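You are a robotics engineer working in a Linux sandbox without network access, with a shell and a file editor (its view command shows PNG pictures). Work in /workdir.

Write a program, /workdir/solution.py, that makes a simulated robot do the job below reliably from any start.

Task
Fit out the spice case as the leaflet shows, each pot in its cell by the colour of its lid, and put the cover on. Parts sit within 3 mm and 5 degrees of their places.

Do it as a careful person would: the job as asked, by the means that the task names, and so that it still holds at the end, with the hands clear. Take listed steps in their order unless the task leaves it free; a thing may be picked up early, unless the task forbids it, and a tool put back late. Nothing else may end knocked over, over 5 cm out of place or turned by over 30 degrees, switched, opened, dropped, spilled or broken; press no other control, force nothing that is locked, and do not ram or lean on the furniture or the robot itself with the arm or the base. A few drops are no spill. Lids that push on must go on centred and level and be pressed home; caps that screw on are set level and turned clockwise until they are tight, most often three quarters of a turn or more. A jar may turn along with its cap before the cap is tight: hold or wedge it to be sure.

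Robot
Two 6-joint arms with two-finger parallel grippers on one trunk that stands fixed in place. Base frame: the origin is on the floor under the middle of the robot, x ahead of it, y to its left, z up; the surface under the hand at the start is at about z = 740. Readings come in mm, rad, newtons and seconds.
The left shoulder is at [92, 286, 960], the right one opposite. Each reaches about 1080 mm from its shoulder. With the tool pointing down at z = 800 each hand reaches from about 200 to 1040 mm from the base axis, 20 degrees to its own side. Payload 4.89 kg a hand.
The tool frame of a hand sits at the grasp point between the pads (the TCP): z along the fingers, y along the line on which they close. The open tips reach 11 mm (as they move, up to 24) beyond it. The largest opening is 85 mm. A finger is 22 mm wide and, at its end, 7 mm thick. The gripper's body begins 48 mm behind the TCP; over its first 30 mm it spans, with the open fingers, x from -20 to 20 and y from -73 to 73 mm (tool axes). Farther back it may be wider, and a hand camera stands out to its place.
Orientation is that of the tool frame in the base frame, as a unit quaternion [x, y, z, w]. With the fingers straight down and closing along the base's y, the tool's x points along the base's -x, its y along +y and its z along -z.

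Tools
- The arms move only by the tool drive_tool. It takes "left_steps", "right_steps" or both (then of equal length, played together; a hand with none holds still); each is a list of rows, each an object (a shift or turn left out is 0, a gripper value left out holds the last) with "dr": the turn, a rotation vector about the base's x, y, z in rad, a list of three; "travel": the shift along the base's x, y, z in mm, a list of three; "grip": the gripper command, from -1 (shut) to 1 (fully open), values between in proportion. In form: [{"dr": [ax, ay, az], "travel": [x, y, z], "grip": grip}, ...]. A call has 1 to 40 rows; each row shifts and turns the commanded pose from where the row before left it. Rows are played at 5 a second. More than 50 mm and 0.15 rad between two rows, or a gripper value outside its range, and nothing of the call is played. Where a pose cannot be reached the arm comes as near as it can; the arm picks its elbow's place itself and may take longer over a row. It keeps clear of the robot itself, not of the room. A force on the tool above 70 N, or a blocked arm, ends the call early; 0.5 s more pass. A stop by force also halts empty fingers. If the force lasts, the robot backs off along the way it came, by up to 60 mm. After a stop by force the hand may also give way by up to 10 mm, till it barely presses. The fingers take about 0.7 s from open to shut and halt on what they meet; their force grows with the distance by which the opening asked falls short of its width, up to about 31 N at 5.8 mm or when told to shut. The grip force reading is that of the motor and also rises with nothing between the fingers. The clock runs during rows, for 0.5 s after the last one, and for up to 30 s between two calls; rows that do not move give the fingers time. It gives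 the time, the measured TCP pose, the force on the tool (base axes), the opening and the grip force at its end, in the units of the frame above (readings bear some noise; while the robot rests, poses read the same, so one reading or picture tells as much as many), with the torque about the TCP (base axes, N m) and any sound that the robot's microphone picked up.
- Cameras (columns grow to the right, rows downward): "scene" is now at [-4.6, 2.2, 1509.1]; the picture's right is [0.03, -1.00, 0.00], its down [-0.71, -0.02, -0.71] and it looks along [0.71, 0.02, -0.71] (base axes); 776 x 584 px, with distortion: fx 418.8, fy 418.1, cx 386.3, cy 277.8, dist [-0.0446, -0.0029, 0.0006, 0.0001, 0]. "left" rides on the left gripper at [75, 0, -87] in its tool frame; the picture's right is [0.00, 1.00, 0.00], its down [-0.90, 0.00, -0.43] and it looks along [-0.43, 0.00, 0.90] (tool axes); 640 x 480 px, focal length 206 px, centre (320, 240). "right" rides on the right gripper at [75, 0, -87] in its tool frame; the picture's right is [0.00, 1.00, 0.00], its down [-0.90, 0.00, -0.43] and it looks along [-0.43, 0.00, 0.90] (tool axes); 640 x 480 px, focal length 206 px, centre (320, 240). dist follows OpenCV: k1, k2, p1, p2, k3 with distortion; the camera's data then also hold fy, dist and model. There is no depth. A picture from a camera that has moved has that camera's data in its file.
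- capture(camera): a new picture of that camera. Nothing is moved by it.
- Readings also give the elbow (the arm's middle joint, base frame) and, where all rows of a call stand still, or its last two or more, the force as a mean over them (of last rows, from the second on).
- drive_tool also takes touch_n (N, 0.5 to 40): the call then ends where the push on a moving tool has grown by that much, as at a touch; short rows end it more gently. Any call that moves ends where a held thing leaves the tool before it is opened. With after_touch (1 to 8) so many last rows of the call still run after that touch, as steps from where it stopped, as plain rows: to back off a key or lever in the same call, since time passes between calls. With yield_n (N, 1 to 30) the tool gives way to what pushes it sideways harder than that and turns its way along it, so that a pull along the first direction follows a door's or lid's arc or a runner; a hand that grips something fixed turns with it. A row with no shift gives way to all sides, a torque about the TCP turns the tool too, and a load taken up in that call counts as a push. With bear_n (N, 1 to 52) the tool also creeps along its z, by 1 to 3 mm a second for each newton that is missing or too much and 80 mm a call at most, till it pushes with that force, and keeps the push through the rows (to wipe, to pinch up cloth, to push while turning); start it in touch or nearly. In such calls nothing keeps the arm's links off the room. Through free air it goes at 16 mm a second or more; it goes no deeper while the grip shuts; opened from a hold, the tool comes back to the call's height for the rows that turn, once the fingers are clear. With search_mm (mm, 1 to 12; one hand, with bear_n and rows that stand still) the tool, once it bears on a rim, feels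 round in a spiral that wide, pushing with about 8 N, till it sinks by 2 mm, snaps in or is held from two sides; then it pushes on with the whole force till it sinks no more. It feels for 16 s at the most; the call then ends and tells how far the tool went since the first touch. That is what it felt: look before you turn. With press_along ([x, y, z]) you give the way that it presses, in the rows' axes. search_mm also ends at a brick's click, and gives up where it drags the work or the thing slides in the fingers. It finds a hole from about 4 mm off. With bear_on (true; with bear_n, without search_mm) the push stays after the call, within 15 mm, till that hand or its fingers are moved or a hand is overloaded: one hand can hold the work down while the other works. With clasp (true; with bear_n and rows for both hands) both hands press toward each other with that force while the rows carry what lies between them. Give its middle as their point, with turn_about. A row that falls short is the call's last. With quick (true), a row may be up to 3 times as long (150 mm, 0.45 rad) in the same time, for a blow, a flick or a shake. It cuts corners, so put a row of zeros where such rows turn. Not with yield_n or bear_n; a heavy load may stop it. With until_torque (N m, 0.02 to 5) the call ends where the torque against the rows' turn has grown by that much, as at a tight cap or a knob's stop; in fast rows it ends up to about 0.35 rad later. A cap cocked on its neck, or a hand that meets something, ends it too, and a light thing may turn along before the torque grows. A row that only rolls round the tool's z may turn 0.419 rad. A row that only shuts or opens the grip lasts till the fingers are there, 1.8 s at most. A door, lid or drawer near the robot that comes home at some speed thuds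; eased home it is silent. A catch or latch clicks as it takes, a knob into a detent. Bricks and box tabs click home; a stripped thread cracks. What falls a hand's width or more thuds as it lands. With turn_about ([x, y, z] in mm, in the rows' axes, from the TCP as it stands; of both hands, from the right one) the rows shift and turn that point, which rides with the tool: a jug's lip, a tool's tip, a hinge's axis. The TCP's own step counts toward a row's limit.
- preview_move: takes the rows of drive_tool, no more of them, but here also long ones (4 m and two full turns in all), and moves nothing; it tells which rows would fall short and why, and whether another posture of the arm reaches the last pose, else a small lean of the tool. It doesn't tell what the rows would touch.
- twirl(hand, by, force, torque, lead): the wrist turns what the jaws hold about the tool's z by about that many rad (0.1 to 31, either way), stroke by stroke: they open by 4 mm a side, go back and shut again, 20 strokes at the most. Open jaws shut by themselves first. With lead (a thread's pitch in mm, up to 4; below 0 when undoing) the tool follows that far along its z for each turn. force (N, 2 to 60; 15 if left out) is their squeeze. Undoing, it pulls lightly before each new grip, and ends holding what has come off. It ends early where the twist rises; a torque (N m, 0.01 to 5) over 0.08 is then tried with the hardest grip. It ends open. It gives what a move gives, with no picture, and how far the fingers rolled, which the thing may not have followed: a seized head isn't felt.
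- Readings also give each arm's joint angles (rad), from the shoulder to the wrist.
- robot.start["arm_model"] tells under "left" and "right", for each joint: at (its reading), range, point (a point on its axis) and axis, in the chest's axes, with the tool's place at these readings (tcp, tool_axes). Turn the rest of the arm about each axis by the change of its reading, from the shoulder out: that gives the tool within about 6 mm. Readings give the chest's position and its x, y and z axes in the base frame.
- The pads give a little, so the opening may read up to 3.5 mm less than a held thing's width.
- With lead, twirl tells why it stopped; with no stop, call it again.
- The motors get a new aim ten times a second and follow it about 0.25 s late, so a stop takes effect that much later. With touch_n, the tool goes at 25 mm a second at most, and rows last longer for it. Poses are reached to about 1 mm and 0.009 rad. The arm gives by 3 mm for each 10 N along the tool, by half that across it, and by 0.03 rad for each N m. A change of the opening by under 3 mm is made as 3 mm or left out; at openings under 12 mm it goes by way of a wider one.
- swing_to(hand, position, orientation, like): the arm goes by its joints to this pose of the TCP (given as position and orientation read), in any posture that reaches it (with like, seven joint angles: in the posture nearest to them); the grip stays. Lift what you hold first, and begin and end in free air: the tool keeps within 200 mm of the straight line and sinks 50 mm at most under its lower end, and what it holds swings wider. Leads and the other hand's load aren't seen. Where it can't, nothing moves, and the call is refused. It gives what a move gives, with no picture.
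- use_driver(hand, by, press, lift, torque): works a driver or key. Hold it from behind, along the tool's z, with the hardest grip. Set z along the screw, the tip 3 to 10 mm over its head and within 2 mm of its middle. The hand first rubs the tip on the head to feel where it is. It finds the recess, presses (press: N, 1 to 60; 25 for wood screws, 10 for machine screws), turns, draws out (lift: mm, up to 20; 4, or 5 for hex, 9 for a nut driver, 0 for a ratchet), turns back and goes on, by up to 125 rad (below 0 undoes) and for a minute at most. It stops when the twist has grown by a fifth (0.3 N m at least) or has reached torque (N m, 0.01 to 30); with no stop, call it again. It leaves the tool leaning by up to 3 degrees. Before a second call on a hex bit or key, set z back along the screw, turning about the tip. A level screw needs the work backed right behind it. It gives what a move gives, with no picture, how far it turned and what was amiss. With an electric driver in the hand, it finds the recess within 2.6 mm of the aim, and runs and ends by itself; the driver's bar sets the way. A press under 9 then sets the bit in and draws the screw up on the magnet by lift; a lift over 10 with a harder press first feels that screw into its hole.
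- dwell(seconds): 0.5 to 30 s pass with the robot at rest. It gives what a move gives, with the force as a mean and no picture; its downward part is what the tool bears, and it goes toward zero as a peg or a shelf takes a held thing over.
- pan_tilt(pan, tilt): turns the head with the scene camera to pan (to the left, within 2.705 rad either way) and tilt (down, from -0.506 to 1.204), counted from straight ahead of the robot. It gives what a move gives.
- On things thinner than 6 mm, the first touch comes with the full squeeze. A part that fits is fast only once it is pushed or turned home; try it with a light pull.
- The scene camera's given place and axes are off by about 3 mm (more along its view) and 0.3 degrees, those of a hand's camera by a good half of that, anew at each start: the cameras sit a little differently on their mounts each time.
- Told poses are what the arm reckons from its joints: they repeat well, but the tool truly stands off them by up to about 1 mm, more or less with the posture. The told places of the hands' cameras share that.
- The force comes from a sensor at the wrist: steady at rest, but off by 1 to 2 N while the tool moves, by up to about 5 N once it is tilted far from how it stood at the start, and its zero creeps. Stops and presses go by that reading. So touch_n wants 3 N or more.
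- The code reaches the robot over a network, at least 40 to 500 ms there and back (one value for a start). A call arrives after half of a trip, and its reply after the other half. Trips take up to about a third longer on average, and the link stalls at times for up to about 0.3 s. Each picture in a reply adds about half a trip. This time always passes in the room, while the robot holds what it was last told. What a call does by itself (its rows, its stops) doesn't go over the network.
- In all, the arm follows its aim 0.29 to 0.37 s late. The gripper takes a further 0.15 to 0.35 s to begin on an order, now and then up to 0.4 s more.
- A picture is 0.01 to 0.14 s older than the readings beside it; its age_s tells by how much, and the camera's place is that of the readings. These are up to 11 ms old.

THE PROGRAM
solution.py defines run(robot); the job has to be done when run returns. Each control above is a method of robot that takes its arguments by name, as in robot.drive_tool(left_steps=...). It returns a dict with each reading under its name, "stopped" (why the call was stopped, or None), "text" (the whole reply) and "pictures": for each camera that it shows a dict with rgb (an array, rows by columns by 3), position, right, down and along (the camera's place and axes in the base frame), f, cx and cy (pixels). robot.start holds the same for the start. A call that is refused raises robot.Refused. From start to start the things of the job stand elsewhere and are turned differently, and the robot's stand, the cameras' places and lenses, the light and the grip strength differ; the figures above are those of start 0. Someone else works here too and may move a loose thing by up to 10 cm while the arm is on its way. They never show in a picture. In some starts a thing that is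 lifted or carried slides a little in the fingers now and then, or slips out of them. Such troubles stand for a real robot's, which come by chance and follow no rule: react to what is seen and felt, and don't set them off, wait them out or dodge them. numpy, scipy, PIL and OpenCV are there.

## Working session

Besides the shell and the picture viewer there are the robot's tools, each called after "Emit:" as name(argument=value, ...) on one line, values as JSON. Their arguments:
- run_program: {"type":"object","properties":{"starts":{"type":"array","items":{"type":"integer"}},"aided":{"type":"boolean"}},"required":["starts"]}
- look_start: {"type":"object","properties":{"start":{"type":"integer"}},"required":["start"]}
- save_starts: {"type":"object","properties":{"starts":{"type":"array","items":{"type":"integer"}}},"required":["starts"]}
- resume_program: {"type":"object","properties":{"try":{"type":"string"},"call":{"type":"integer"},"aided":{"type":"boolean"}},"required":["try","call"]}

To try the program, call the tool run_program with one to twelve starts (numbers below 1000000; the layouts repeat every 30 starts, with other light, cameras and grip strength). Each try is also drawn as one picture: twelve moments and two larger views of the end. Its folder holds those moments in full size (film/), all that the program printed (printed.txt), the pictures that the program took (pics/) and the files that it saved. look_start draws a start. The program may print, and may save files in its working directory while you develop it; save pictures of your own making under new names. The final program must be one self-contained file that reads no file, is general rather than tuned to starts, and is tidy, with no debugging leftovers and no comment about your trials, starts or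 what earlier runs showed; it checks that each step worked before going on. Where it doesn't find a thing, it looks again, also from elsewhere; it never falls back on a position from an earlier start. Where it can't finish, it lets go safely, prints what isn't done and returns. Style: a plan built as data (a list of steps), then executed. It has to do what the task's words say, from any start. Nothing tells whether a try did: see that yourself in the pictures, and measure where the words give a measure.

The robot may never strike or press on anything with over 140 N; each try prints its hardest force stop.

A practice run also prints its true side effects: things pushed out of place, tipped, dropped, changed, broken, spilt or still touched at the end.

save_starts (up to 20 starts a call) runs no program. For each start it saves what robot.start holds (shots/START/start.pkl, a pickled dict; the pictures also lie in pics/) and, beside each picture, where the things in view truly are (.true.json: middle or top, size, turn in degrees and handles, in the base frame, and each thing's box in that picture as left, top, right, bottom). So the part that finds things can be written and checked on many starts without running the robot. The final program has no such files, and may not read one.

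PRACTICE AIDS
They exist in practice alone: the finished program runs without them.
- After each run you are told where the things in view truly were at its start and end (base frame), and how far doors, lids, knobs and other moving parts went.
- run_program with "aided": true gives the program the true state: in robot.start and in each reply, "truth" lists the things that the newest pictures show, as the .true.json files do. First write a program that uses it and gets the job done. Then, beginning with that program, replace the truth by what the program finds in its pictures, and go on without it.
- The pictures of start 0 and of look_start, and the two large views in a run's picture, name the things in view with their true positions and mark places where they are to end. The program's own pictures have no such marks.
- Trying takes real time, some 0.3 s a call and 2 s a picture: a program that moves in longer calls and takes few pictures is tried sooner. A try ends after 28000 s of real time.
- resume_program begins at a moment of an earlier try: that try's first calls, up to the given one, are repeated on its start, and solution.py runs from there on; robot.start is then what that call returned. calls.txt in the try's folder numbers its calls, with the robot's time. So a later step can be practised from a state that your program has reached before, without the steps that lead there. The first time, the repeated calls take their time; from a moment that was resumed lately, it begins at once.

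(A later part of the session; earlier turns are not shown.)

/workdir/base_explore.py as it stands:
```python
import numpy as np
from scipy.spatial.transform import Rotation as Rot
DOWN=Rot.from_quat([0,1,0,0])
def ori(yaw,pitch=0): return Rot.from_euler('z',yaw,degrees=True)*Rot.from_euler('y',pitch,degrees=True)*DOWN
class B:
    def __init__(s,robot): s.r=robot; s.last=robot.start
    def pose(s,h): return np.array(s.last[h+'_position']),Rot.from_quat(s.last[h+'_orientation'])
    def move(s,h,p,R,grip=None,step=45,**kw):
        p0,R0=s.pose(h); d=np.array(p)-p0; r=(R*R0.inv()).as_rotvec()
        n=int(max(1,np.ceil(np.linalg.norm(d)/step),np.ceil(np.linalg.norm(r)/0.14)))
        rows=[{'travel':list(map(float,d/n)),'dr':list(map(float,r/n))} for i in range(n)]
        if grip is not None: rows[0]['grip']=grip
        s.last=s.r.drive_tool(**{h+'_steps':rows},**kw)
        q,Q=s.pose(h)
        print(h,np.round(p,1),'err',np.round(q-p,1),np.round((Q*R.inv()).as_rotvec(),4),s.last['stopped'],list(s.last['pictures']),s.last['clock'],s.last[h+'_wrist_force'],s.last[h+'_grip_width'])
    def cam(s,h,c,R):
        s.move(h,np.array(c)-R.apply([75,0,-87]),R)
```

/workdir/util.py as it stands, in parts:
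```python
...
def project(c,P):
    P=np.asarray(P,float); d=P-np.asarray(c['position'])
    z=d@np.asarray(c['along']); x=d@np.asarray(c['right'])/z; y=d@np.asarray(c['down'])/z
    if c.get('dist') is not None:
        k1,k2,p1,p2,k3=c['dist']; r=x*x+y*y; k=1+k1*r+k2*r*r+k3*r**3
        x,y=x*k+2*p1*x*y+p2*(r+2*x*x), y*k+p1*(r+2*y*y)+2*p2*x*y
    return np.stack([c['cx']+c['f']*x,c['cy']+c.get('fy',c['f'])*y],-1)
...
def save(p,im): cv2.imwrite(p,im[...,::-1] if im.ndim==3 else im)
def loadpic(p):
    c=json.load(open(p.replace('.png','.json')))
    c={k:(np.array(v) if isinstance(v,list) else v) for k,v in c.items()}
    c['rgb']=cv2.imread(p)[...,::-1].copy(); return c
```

View /tmp/a.png

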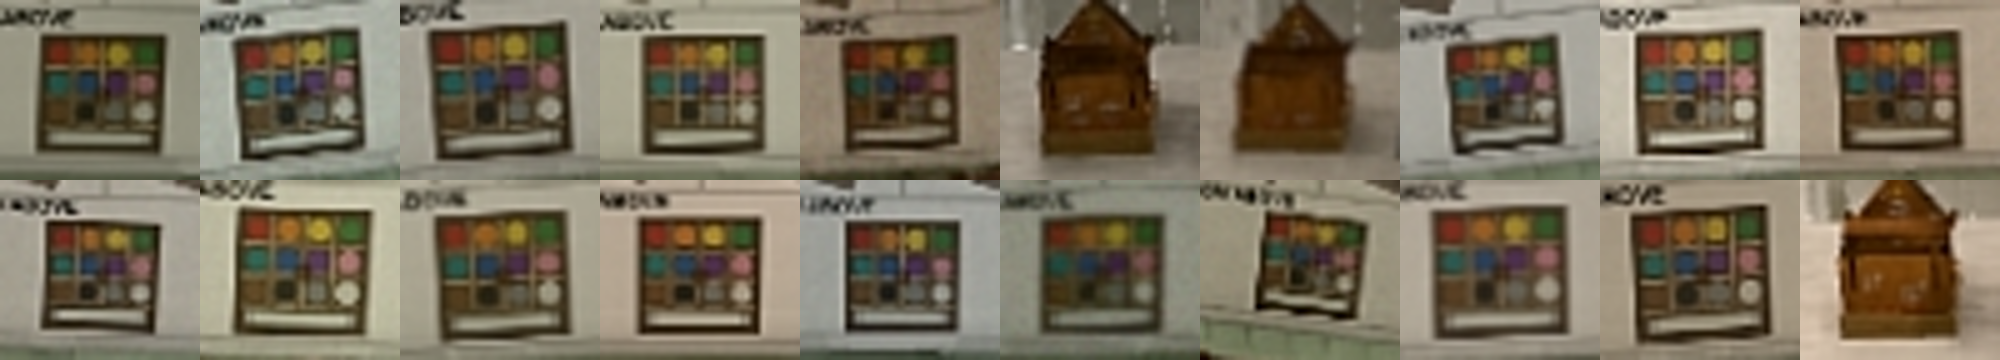

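View /tmp/b.png

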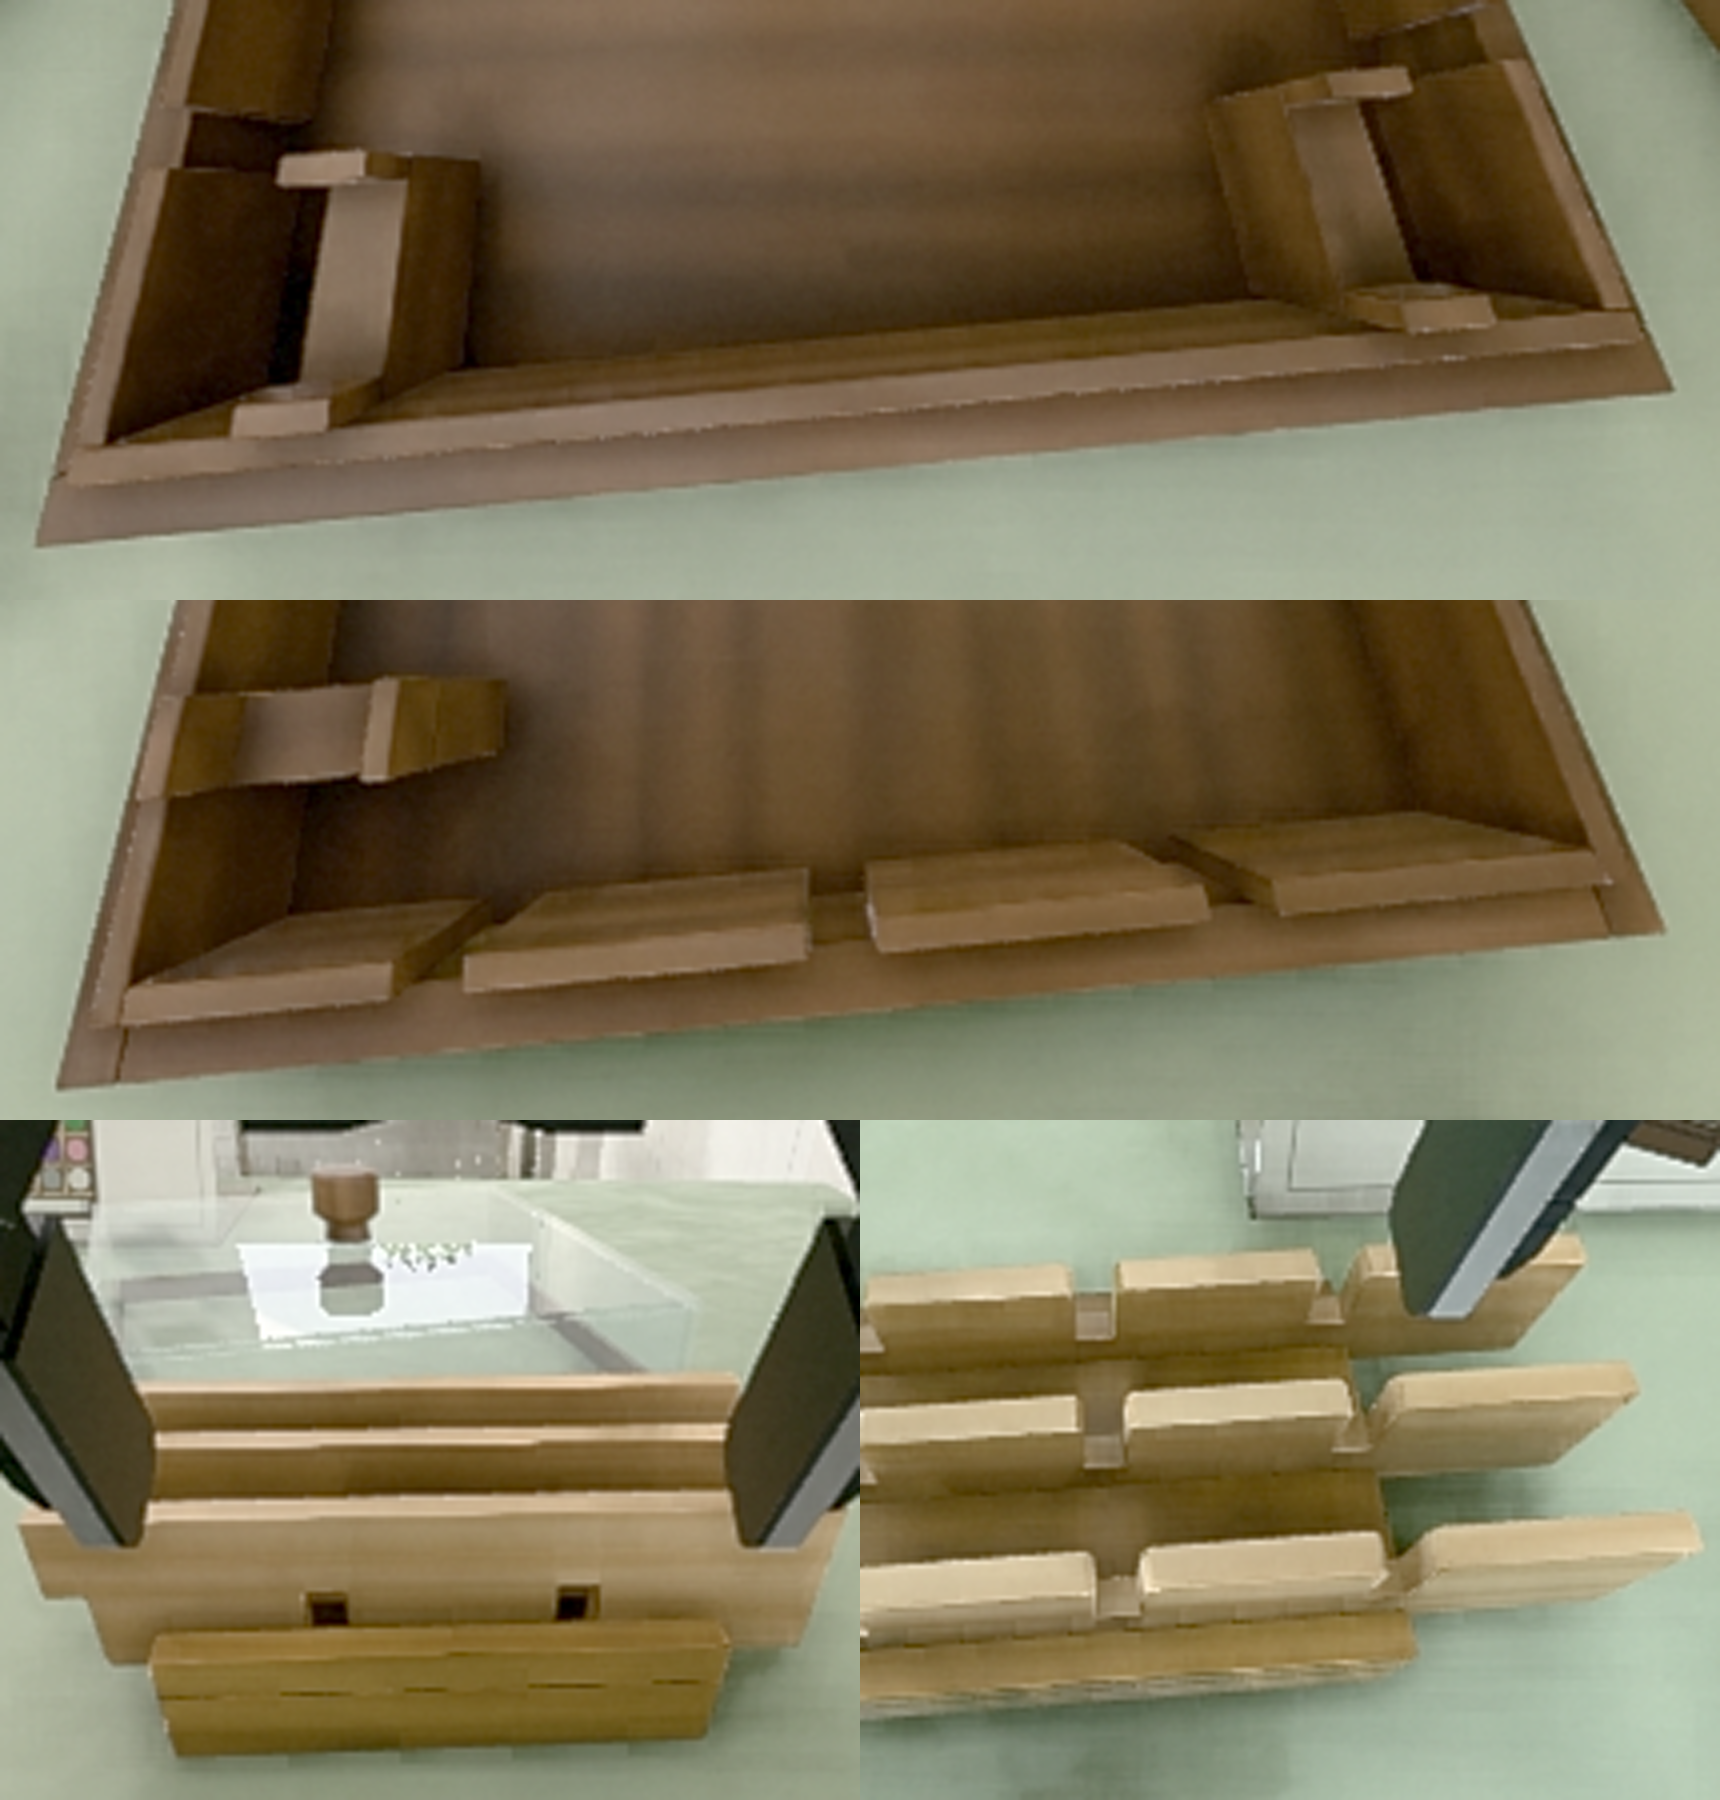

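```bash
cd /workdir; cat >> util.py <<'E'
def plane(c,o,u,v,u0,u1,v0,v1,k=6,gamma=0.65,grid=10):
    """rectify to plane o+a*u+b*v, a to the right, b up; tick marks"""
    A,Bv=np.meshgrid(np.arange(u0,u1,1/k),np.arange(v1,v0,-1/k))
    P=np.asarray(o,float)+A[...,None]*np.asarray(u)+Bv[...,None]*np.asarray(v)
    uv=project(c,P).astype(np.float32)
    im=cv2.remap(c['rgb'],uv[...,0],uv[...,1],cv2.INTER_CUBIC)
    im=(255*(im/255.)**gamma).astype(np.uint8)
    for a in range(int(np.ceil(u0/grid))*grid,int(u1),grid):
        for b in range(int(np.ceil(v0/grid))*grid,int(v1),grid):
            cv2.circle(im,(int((a-u0)*k),int((v1-b)*k)),1,(0,255,255),-1)
        if a%(2*grid)==0: cv2.putText(im,str(a),(int((a-u0)*k)-8,12),0,0.4,(0,0,255),1)
    for b in range(int(np.ceil(v0/grid))*grid,int(v1),grid): cv2.putText(im,str(b),(0,int((v1-b)*k)+4),0,0.4,(0,0,255),1)
    return im
def ax(d): return np.array([np.cos(np.radians(d)),np.sin(np.radians(d)),0])
Z=np.array([0,0,1.])
E
python3 -c "
from util import *
L=lambda n:loadpic('runs/002_start1/pics/'+n+'.png')
o=np.array([470,-468,740])-4*ax(3)
a=[plane(L(n),o,ax(-87),Z,-120,120,-5,65,7) for n in ('020_right','022_right')]
o=np.array([763,135,740])-4*ax(4)
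a+=[plane(L(n),o,ax(-86),Z,-120,120,-5,65,7) for n in ('033_left',)]
a+=[plane(L('033_left'),[763,135,794],ax(-86),ax(4),-120,120,-15,45,7)]
save('/tmp/a.png',np.vstack(a))
a=[plane(L(n),[676,-155,z],ax(-86),ax(4),-125,125,-120,120,4) for n,z in (('010_right',792),('013_right',792),('016_right',792),('008_right',792))]
save('/tmp/b.png',np.vstack([np.hstack(a[:2]),np.hstack(a[2:])]))
"
```

```text
(no output)
```

View /tmp/a.png

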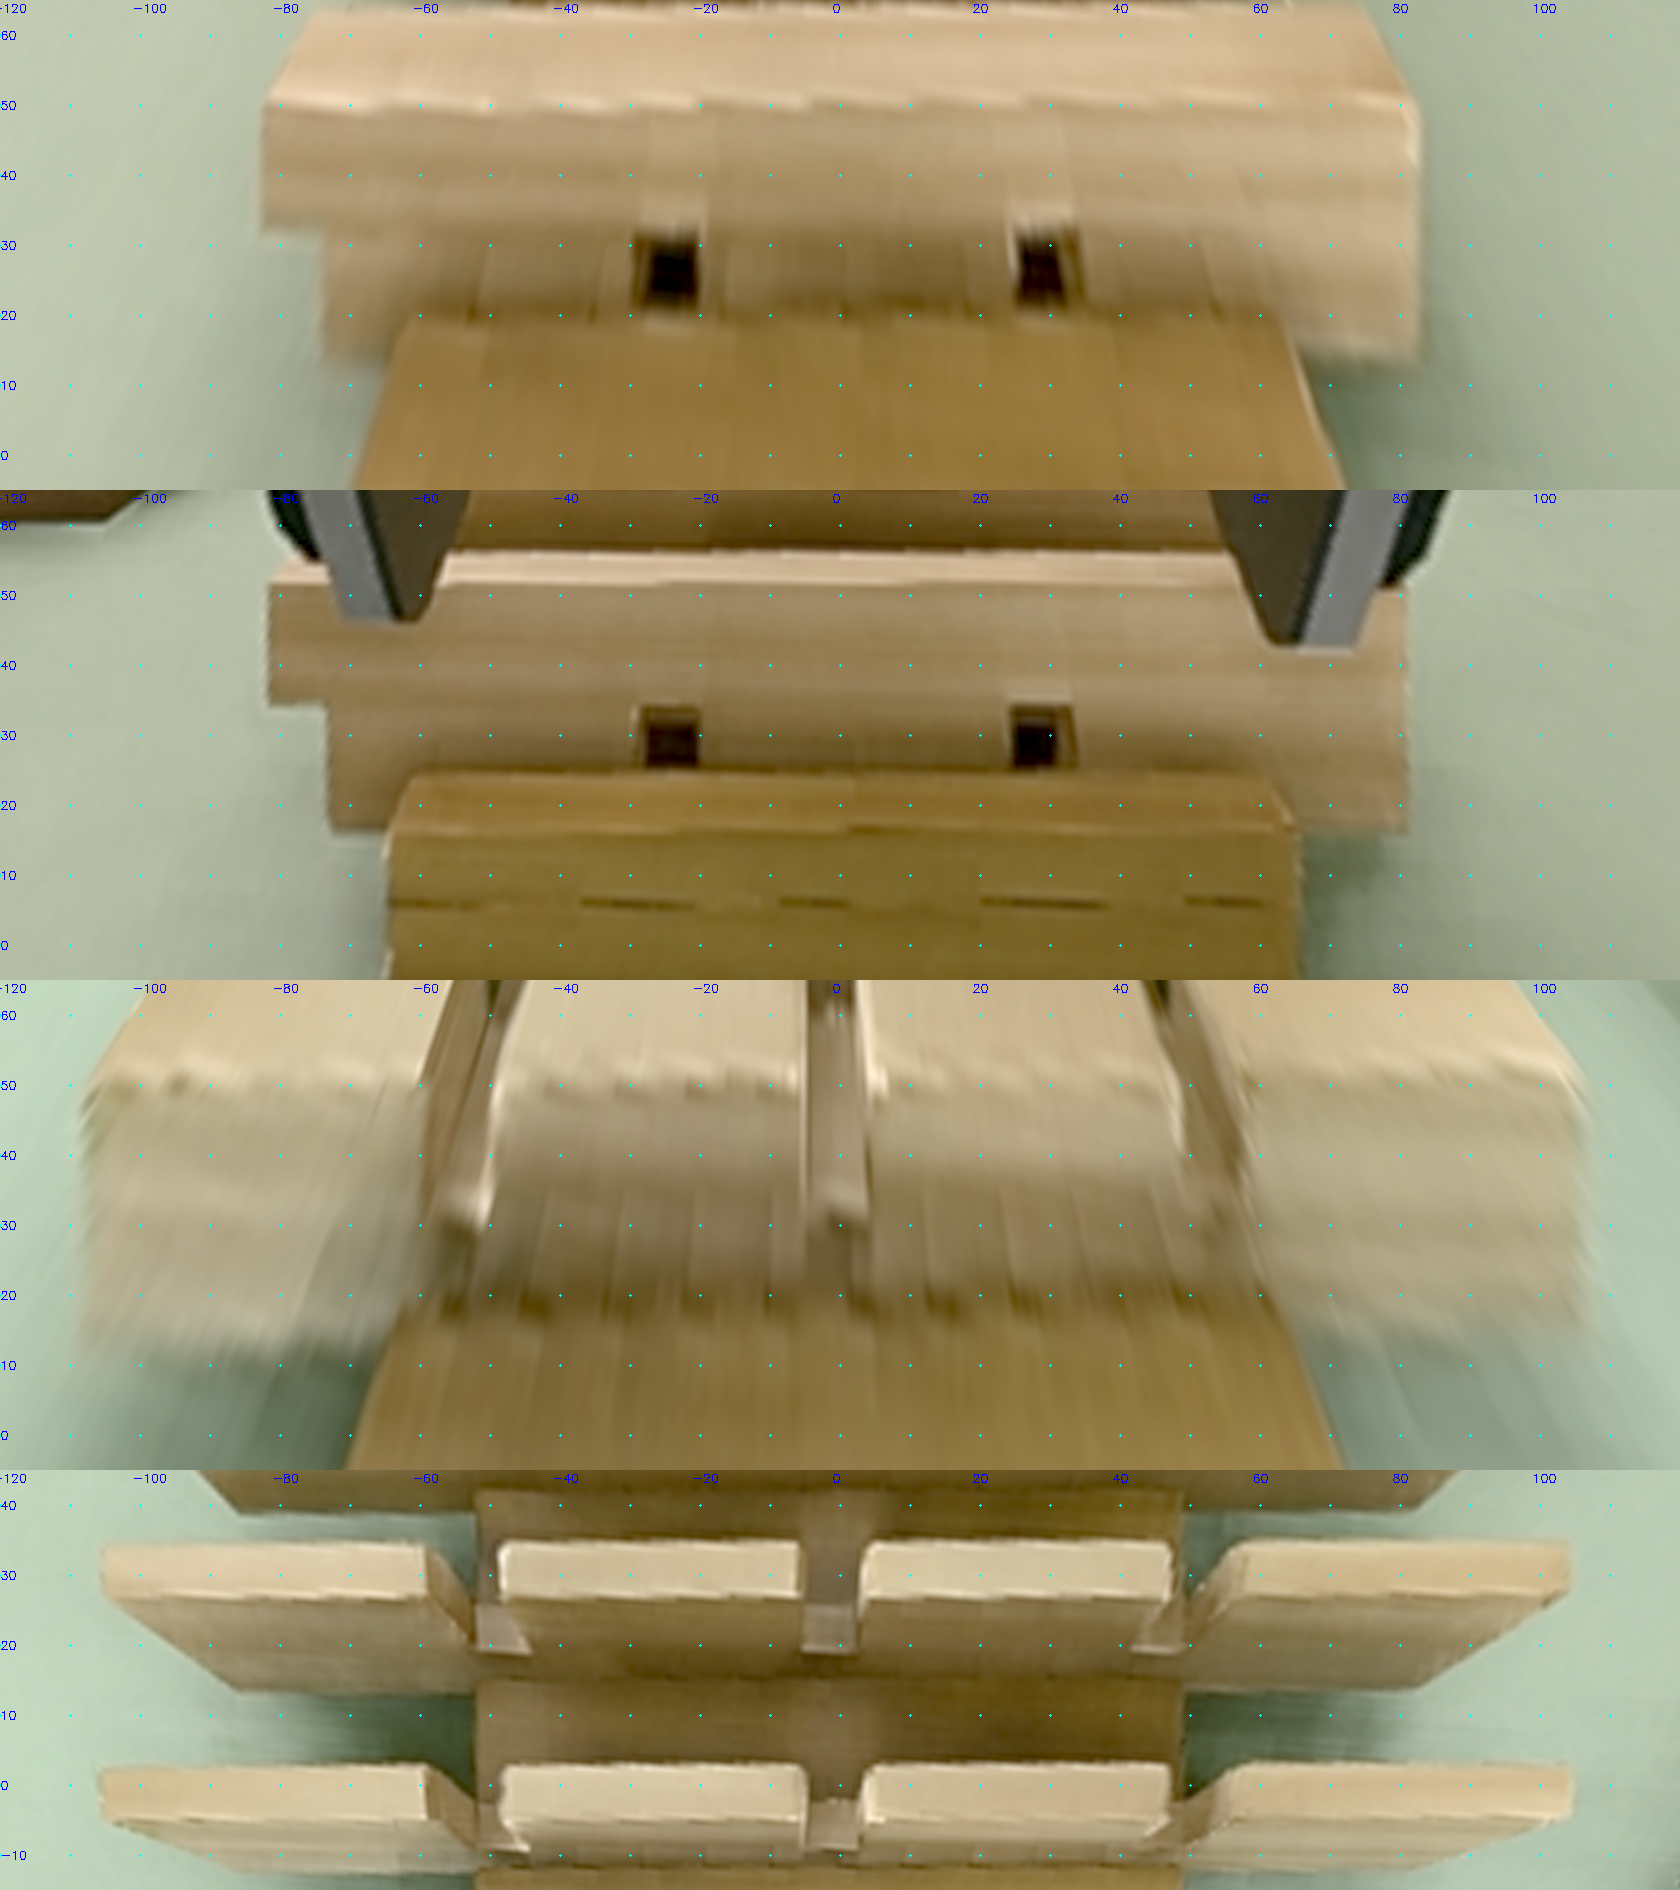

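View /tmp/b.png

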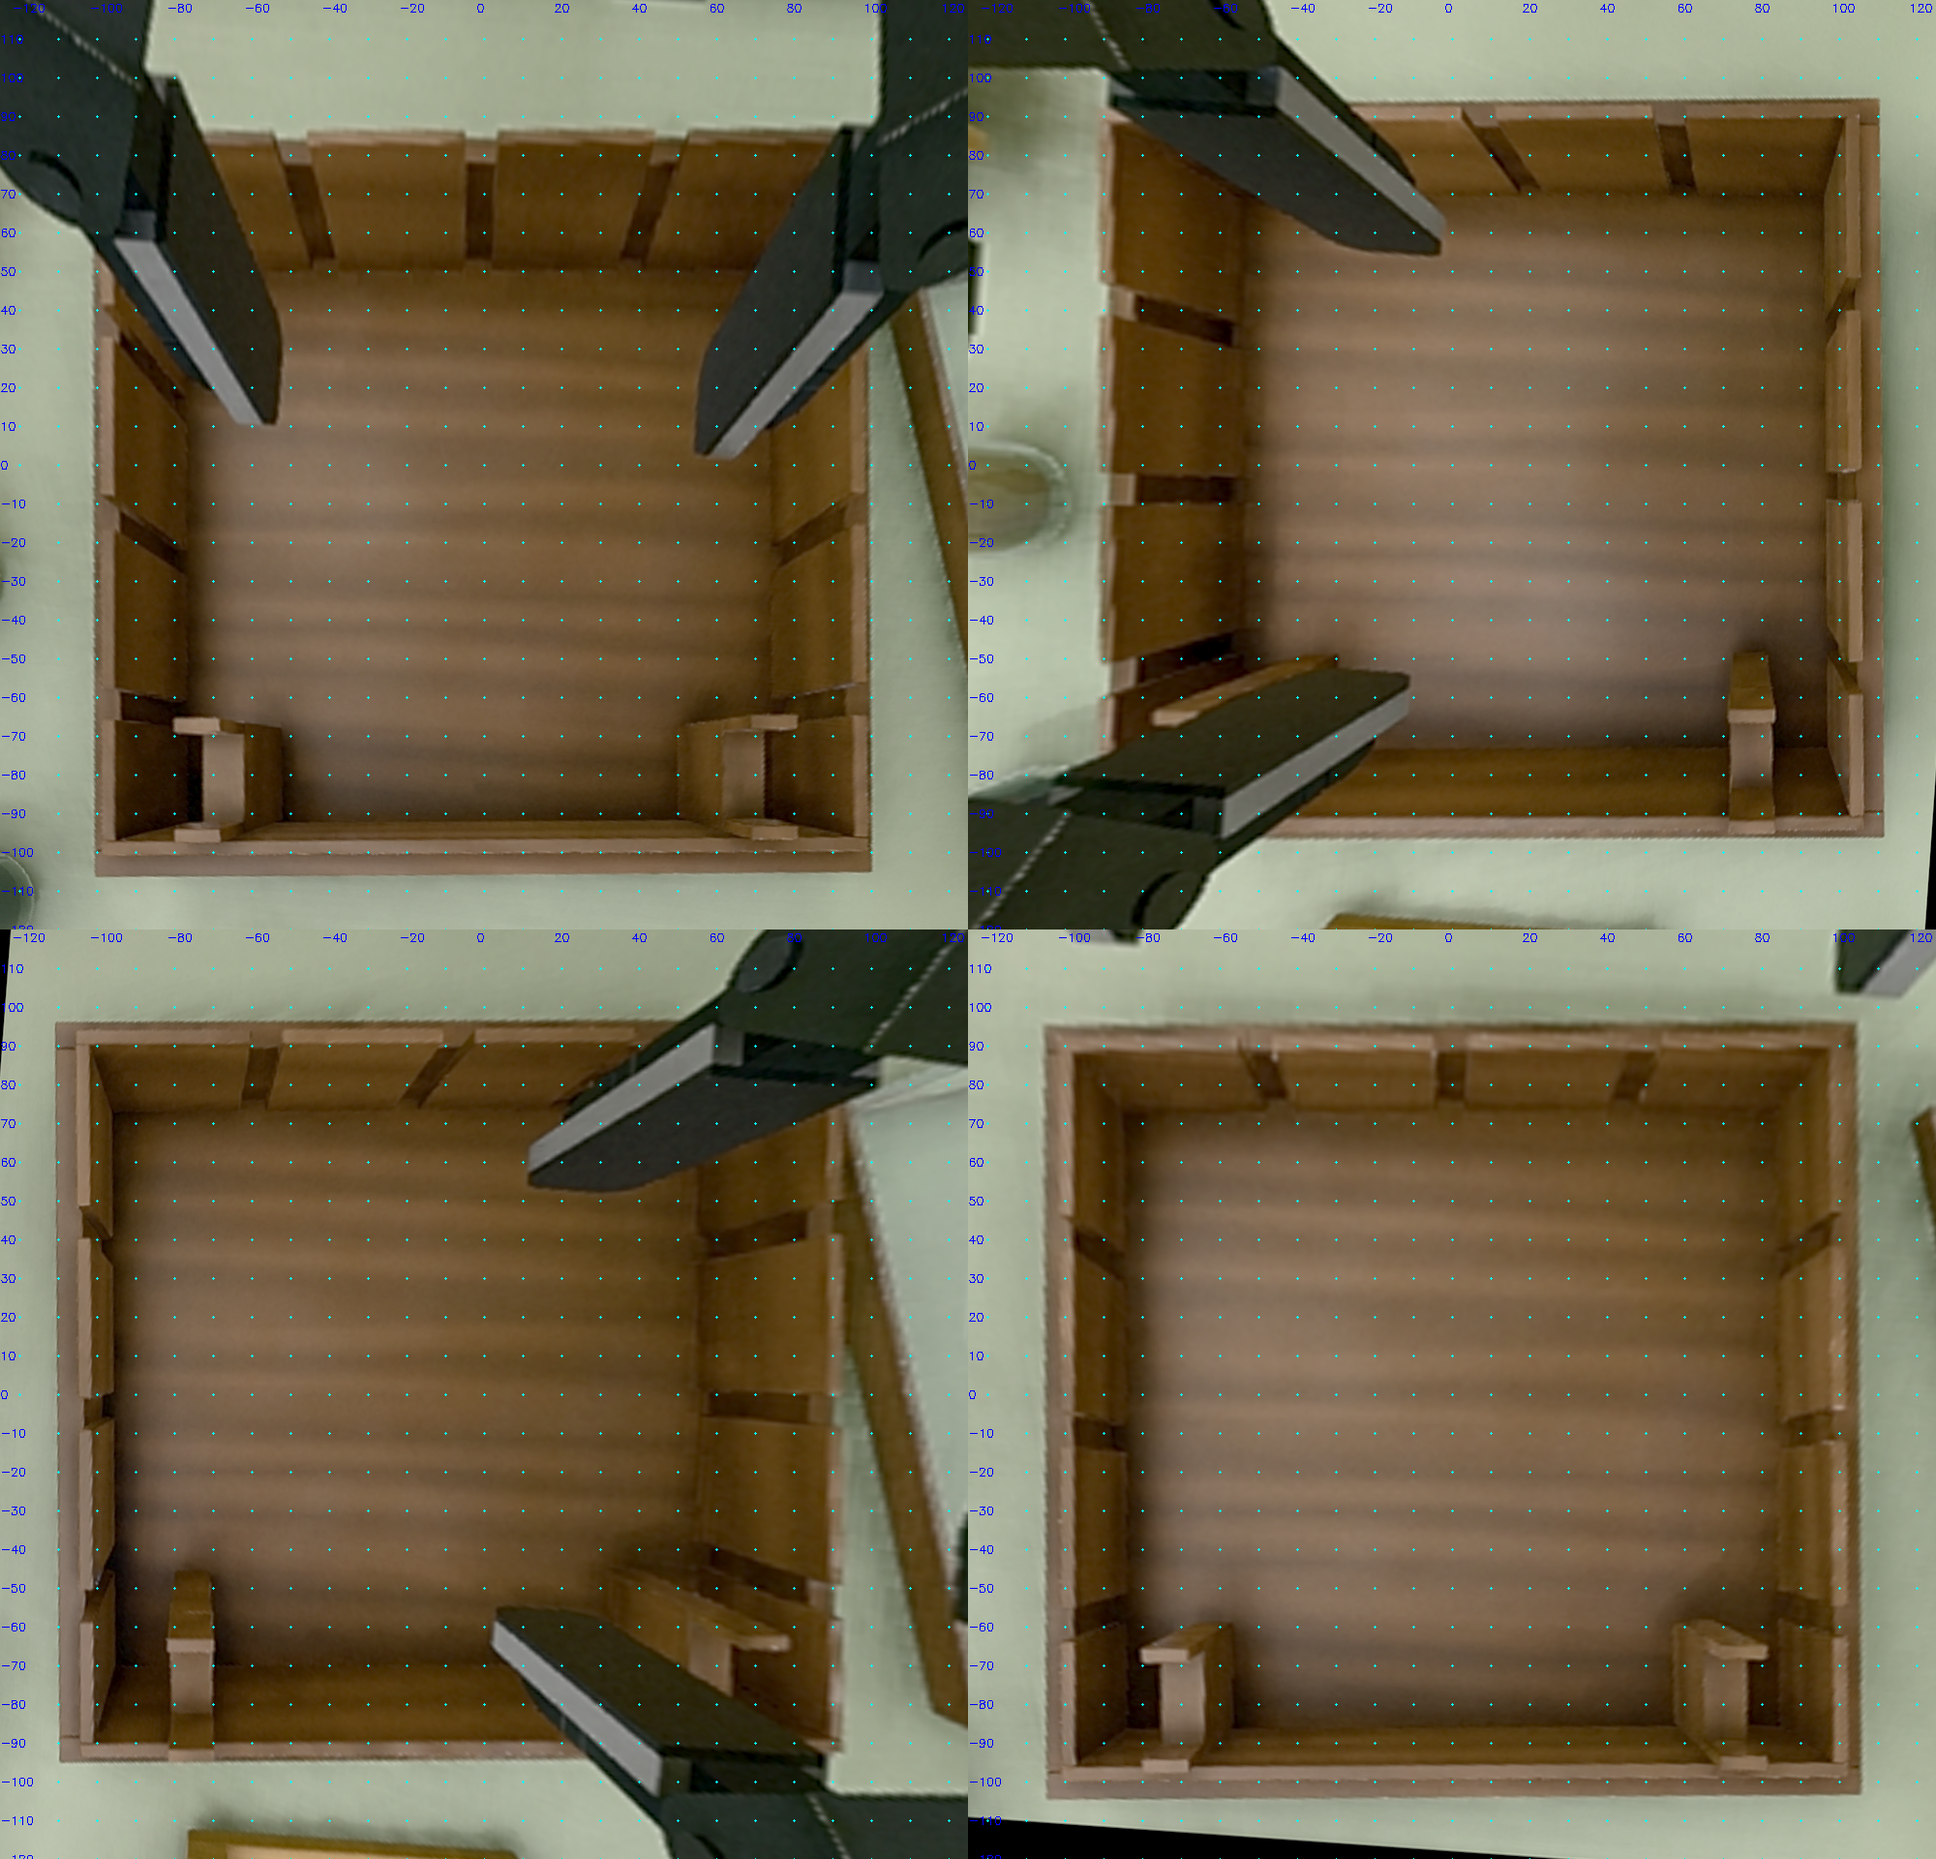

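```bash
cd /workdir; cat base_explore.py > solution.py; cat >> solution.py <<'E'
def run(robot):
    b=B(robot)
    def rows(h,rs,tag='',**kw):
        b.last=robot.drive_tool(**{h+'_steps':rs},**kw); L=b.last
        print(tag,L['clock'],L[h+'_position'],L[h+'_orientation'],L[h+'_wrist_force'],L[h+'_moment'],L[h+'_grip_width'],L[h+'_grip_force'],L['stopped'])
    h='right'
    b.move(h,[560,-680,900],ori(0))
    for i in range(3): rows(h,[{}],'zero')
    for i in range(4): rows(h,[{'travel':[0.3,0,0]}],'x.3')
    for i in range(4): rows(h,[{'travel':[-0.3,0,0]}],'x-.3')
    for i in range(4): rows(h,[{'dr':[0,0,0.003]}],'yaw')
    b.move(h,[560,-680,790],ori(0))
    for w in (85,60,40,24,8):
        rows(h,[{'grip':w/42.5-1}],f'w{w}')
        robot.capture(camera=h)
        rows(h,[{'travel':[0,0,-2]}]*25,'touch',touch_n=4)
        if w==85: print(b.last['text'])
        rows(h,[{},{}],'zero')
        b.move(h,[560,-680,790],ori(0))
    b.move(h,[560,-680,900],ori(0))
    b.move(h,[676,-155,900],ori(0))
    b.move(h,[676,-155,790],ori(0))
    rows(h,[{'travel':[0,0,-2]}]*25,'touch floor',touch_n=4)
    b.move(h,[676,-155,900],ori(0),grip=24/42.5-1)
    b.move(h,[470,-468,860],ori(93))
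    robot.capture(camera=h)
    b.move(h,[470,-468,796],ori(93),step=15)
    rows(h,[{'grip':-1}],'grip')
    robot.capture(camera=h)
    b.move(h,[470,-468,860],ori(93),step=15)
    b.move(h,[694,-154,860],ori(4))
    b.move(h,[694,-154,835],ori(4))
    rows(h,[{},{},{}],'zero')
    robot.capture(camera=h)
    robot.capture(camera='scene')
    b.move(h,[694,-154,860],ori(4))
    b.move(h,[470,-468,860],ori(93))
    h='left'
    b.move(h,[763,135,860],ori(-86),grip=24/42.5-1)
    robot.capture(camera=h)
    b.move(h,[763,135,796],ori(-86),step=15)
    rows(h,[{'grip':-1}],'grip')
    b.move(h,[763,135,860],ori(-86),step=15)
    b.move(h,[670.5,-155.4,860],ori(-86))
    b.move(h,[670.5,-155.4,830],ori(-86))
    rows(h,[{},{},{}],'zero')
    robot.capture(camera=h)
    rows(h,[{'travel':[0,0,-2]}]*25,'insert',touch_n=4)
    rows(h,[{},{},{}],'zero')
    robot.capture(camera=h)
    b.move(h,[670.5,-155.4,860],ori(-86),step=15)
    b.move(h,[800,400,860],ori(-86))
    b.move(h,[800,400,790],ori(-86))
    rows(h,[{'travel':[0,0,-2]}]*25,'stand',touch_n=4)
    rows(h,[{'grip':60/42.5-1}],'open')
    b.move(h,[800,400,880],ori(-86))
    b.move(h,[469,120,880],ori(0))
    robot.capture(camera=h)
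    b.move(h,[469,120,808],ori(0),step=15)
    rows(h,[{'grip':-1}],'grip')
    b.move(h,[469,120,890],ori(0),step=15)
    b.move(h,[700,-130,890],ori(-41))
    b.move(h,[700,-130,860],ori(-41))
    rows(h,[{},{},{}],'zero')
    robot.capture(camera=h)
    print(b.last['text'])
E
```

```text
(no output)
```

Emit:
run_program(starts=[1])

```text
start 1: the program ran to its end; ended at 133 s after 87 calls; force stops 0; side effects: caddy short is still touched; caddy pot turmeric is still touched; picture: runs/003_start1/film.png
truly, at the start (base frame, mm): spice case middle [676.0, -155.0, 766.0], turned -86.0 degrees; long divider middle [763.0, 135.0, 776.0], turned -86.0 degrees; long divider middle [795.0, 138.0, 776.0], turned -86.0 degrees; long divider middle [827.0, 140.0, 776.0], turned -86.0 degrees; short divider middle [470.0, -468.0, 776.0], turned -87.0 degrees; short divider middle [502.0, -466.0, 776.0], turned -87.0 degrees; short divider middle [534.0, -464.0, 776.0], turned -87.0 degrees; paprika pot middle [696.0, 149.0, 773.0], turned 82.0 degrees; saffron pot middle [631.0, 351.0, 773.0], turned -150.0 degrees; turmeric pot middle [469.0, 120.0, 773.0], turned -114.0 degrees; cardamom pot middle [455.0, 282.0, 773.0], turned 2.0 degrees; fennel pot middle [463.0, 195.0, 773.0], turned -86.0 degrees; juniper pot middle [537.0, 17.0, 773.0], turned -179.0 degrees; sumac pot middle [558.0, 198.0, 773.0], turned -98.0 degrees; mace pot middle [533.0, 310.0, 773.0], turned -129.0 degrees; clove pot middle [446.0, 12.0, 773.0], turned 15.0 degrees
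truly, at the end (base frame, mm): spice case middle [676.0, -155.0, 766.0], turned -86.0 degrees; long divider middle [795.0, 138.0, 776.0], turned -86.0 degrees; long divider middle [827.0, 140.0, 776.0], turned -86.0 degrees; short divider middle [472.0, -468.0, 840.0], turned -87.0 degrees; short divider middle [502.0, -466.0, 776.0], turned -87.0 degrees; short divider middle [534.0, -464.0, 776.0], turned -87.0 degrees; turmeric pot middle [700.0, -130.0, 825.0], turned -155.0 degrees; fennel pot middle [463.0, 195.0, 773.0], turned -86.0 degrees; juniper pot middle [537.0, 17.0, 773.0], turned -179.0 degrees; clove pot middle [446.0, 12.0, 773.0], turned 15.0 degrees; ginger pot middle [652.0, 38.0, 773.0], turned 45.0 degrees; vanilla tube middle [446.0, -182.0, 752.0], turned -88.0 degrees; clear cover middle [707.0, -428.0, 777.0], turned -163.0 degrees; short divider rack middle [502.0, -466.0, 754.0], turned -87.0 degrees; tube rest middle [490.0, -150.0, 753.0], turned 0.0 degrees; leaflet middle [988.0, -114.0, 873.0], turned -88.0 degrees
, 786.3] [0.681, 0.732, -0.001, 0.0] [-0.6, 0.5, 0.8] [-0.09, -0.05, 0.03] 8.1 19.4 None
left [ 670.5 -155.4  860. ] err [ 0.1  0.2 -0.2] [-0.0015  0.0014 -0.0005] None [] 109.0 [-0.4, 0.5, -0.1] 8.1
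left [800 400 860] err [ 0.2  0.5 -0.5] [ 0.0015 -0.0014 -0.0005] None [] 112.5 [0.0, -0.3, 0.1] 8.1
left [800 400 790] err [ 0.4 -0.5  0.8] [ 0.0043 -0.0013 -0.0005] None [] 113.6 [-0.3, -0.6, -0.2] 8.1
stand 116.1 [800.4, 399.7, 778.4] [0.682, 0.731, 0.001, 0.001] [0.3, 0.1, 0.8] [-0.07, 0.0, 0.02] 8.1 19.6 stopped in row 9 (left hand): the force on the tool changed by as much as was asked; the commanded pose now lies on the row's line, as far along as the tool got
open 117.8 [800.3, 399.7, 778.3] [0.682, 0.731, 0.001, 0.001] [0.1, 0.1, 0.1] [-0.02, 0.03, 0.0] 60.3 0.0 None
left [800 400 880] err [-0.2 -0.4 -0.4] [ 0.0001 -0.0028 -0.0005] None [] 119.2 [-0.3, 1.0, -1.0] 60.3
left [469 120 880] err [-0.1  1.1  0.2] [-0.002 -0.004  0.002] None [] 122.2 [-0.2, 0.7, 0.9] 60.3
left [469 120 808] err [ 0.2 -0.2  0. ] [-0.002  0.01   0.   ] None [] 124.2 [0.1, 0.0, 1.3] 60.3
grip 126.3 [469.1, 119.8, 807.9] [0.0, 1.0, -0.001, -0.004] [-0.1, 0.2, 1.3] [0.0, -0.01, 0.02] 42.0 19.8 None
left [469 120 890] err [-0.1 -0.2  0.2] [ 0.004 -0.004  0.   ] None [] 128.3 [-1.0, 0.7, -0.7] 42.0
left [ 700 -130  890] err [0.2 0.1 0. ] [-0.0012  0.0026  0.0006] None [] 130.8 [-0.7, 0.1, -1.3] 42.0
left [ 700 -130  860] err [ 0.1  0.2 -0.1] [ 0.0014  0.0037 -0.002 ] None [] 131.8 [-0.2, 0.1, -1.0] 42.0
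zero 133.2 [700.0, -129.8, 860.1] [0.351, 0.936, 0.0, -0.002] [-0.2, -0.1, -0.4] [0.0, -0.01, 0.0] 42.0 19.7 None
clock: 133.2
left_position: [700.0, -129.8, 860.1]
left_orientation: [0.351, 0.936, 0.0, -0.002]
left_wrist_force: [-0.2, -0.1, -0.4]
left_mean force: [-0.2, 0.11, -0.5]
left_moment: [0.0, -0.01, 0.0]
left_grip_width: 42.0
left_grip_force: 19.7
left_joint angles: [0.55, 0.981, 0.0, 0.833, 1.81, 1.571, -0.168]
left_elbow: [357.2, 229.0, 1196.9]
right_position: [471.4, -467.3, 860.1]
right_orientation: [0.724, -0.69, 0.001, 0.0]
right_wrist_force: [0.7, 0.0, 0.3]
right_mean force: [0.63, 0.13, 0.23]
right_moment: [0.01, 0.08, -0.02]
right_grip_width: 8.1
right_grip_force: 20.0
right_joint angles: [-0.443, 0.047, 0.0, 2.328, 2.375, 1.573, -2.063]
right_elbow: [81.1, -422.2, 1385.0]
left joints allow a turn about the tool's z of: [2.793, -3.142]
chest position: [-0.1, 0.1, 959.8]
chest axes: [[1.0, 0.0, 0.0], [0.0, 1.0, 0.0], [0.0, 0.0, 1.0]]
head pan, tilt: [-0.141, 0.883]
```

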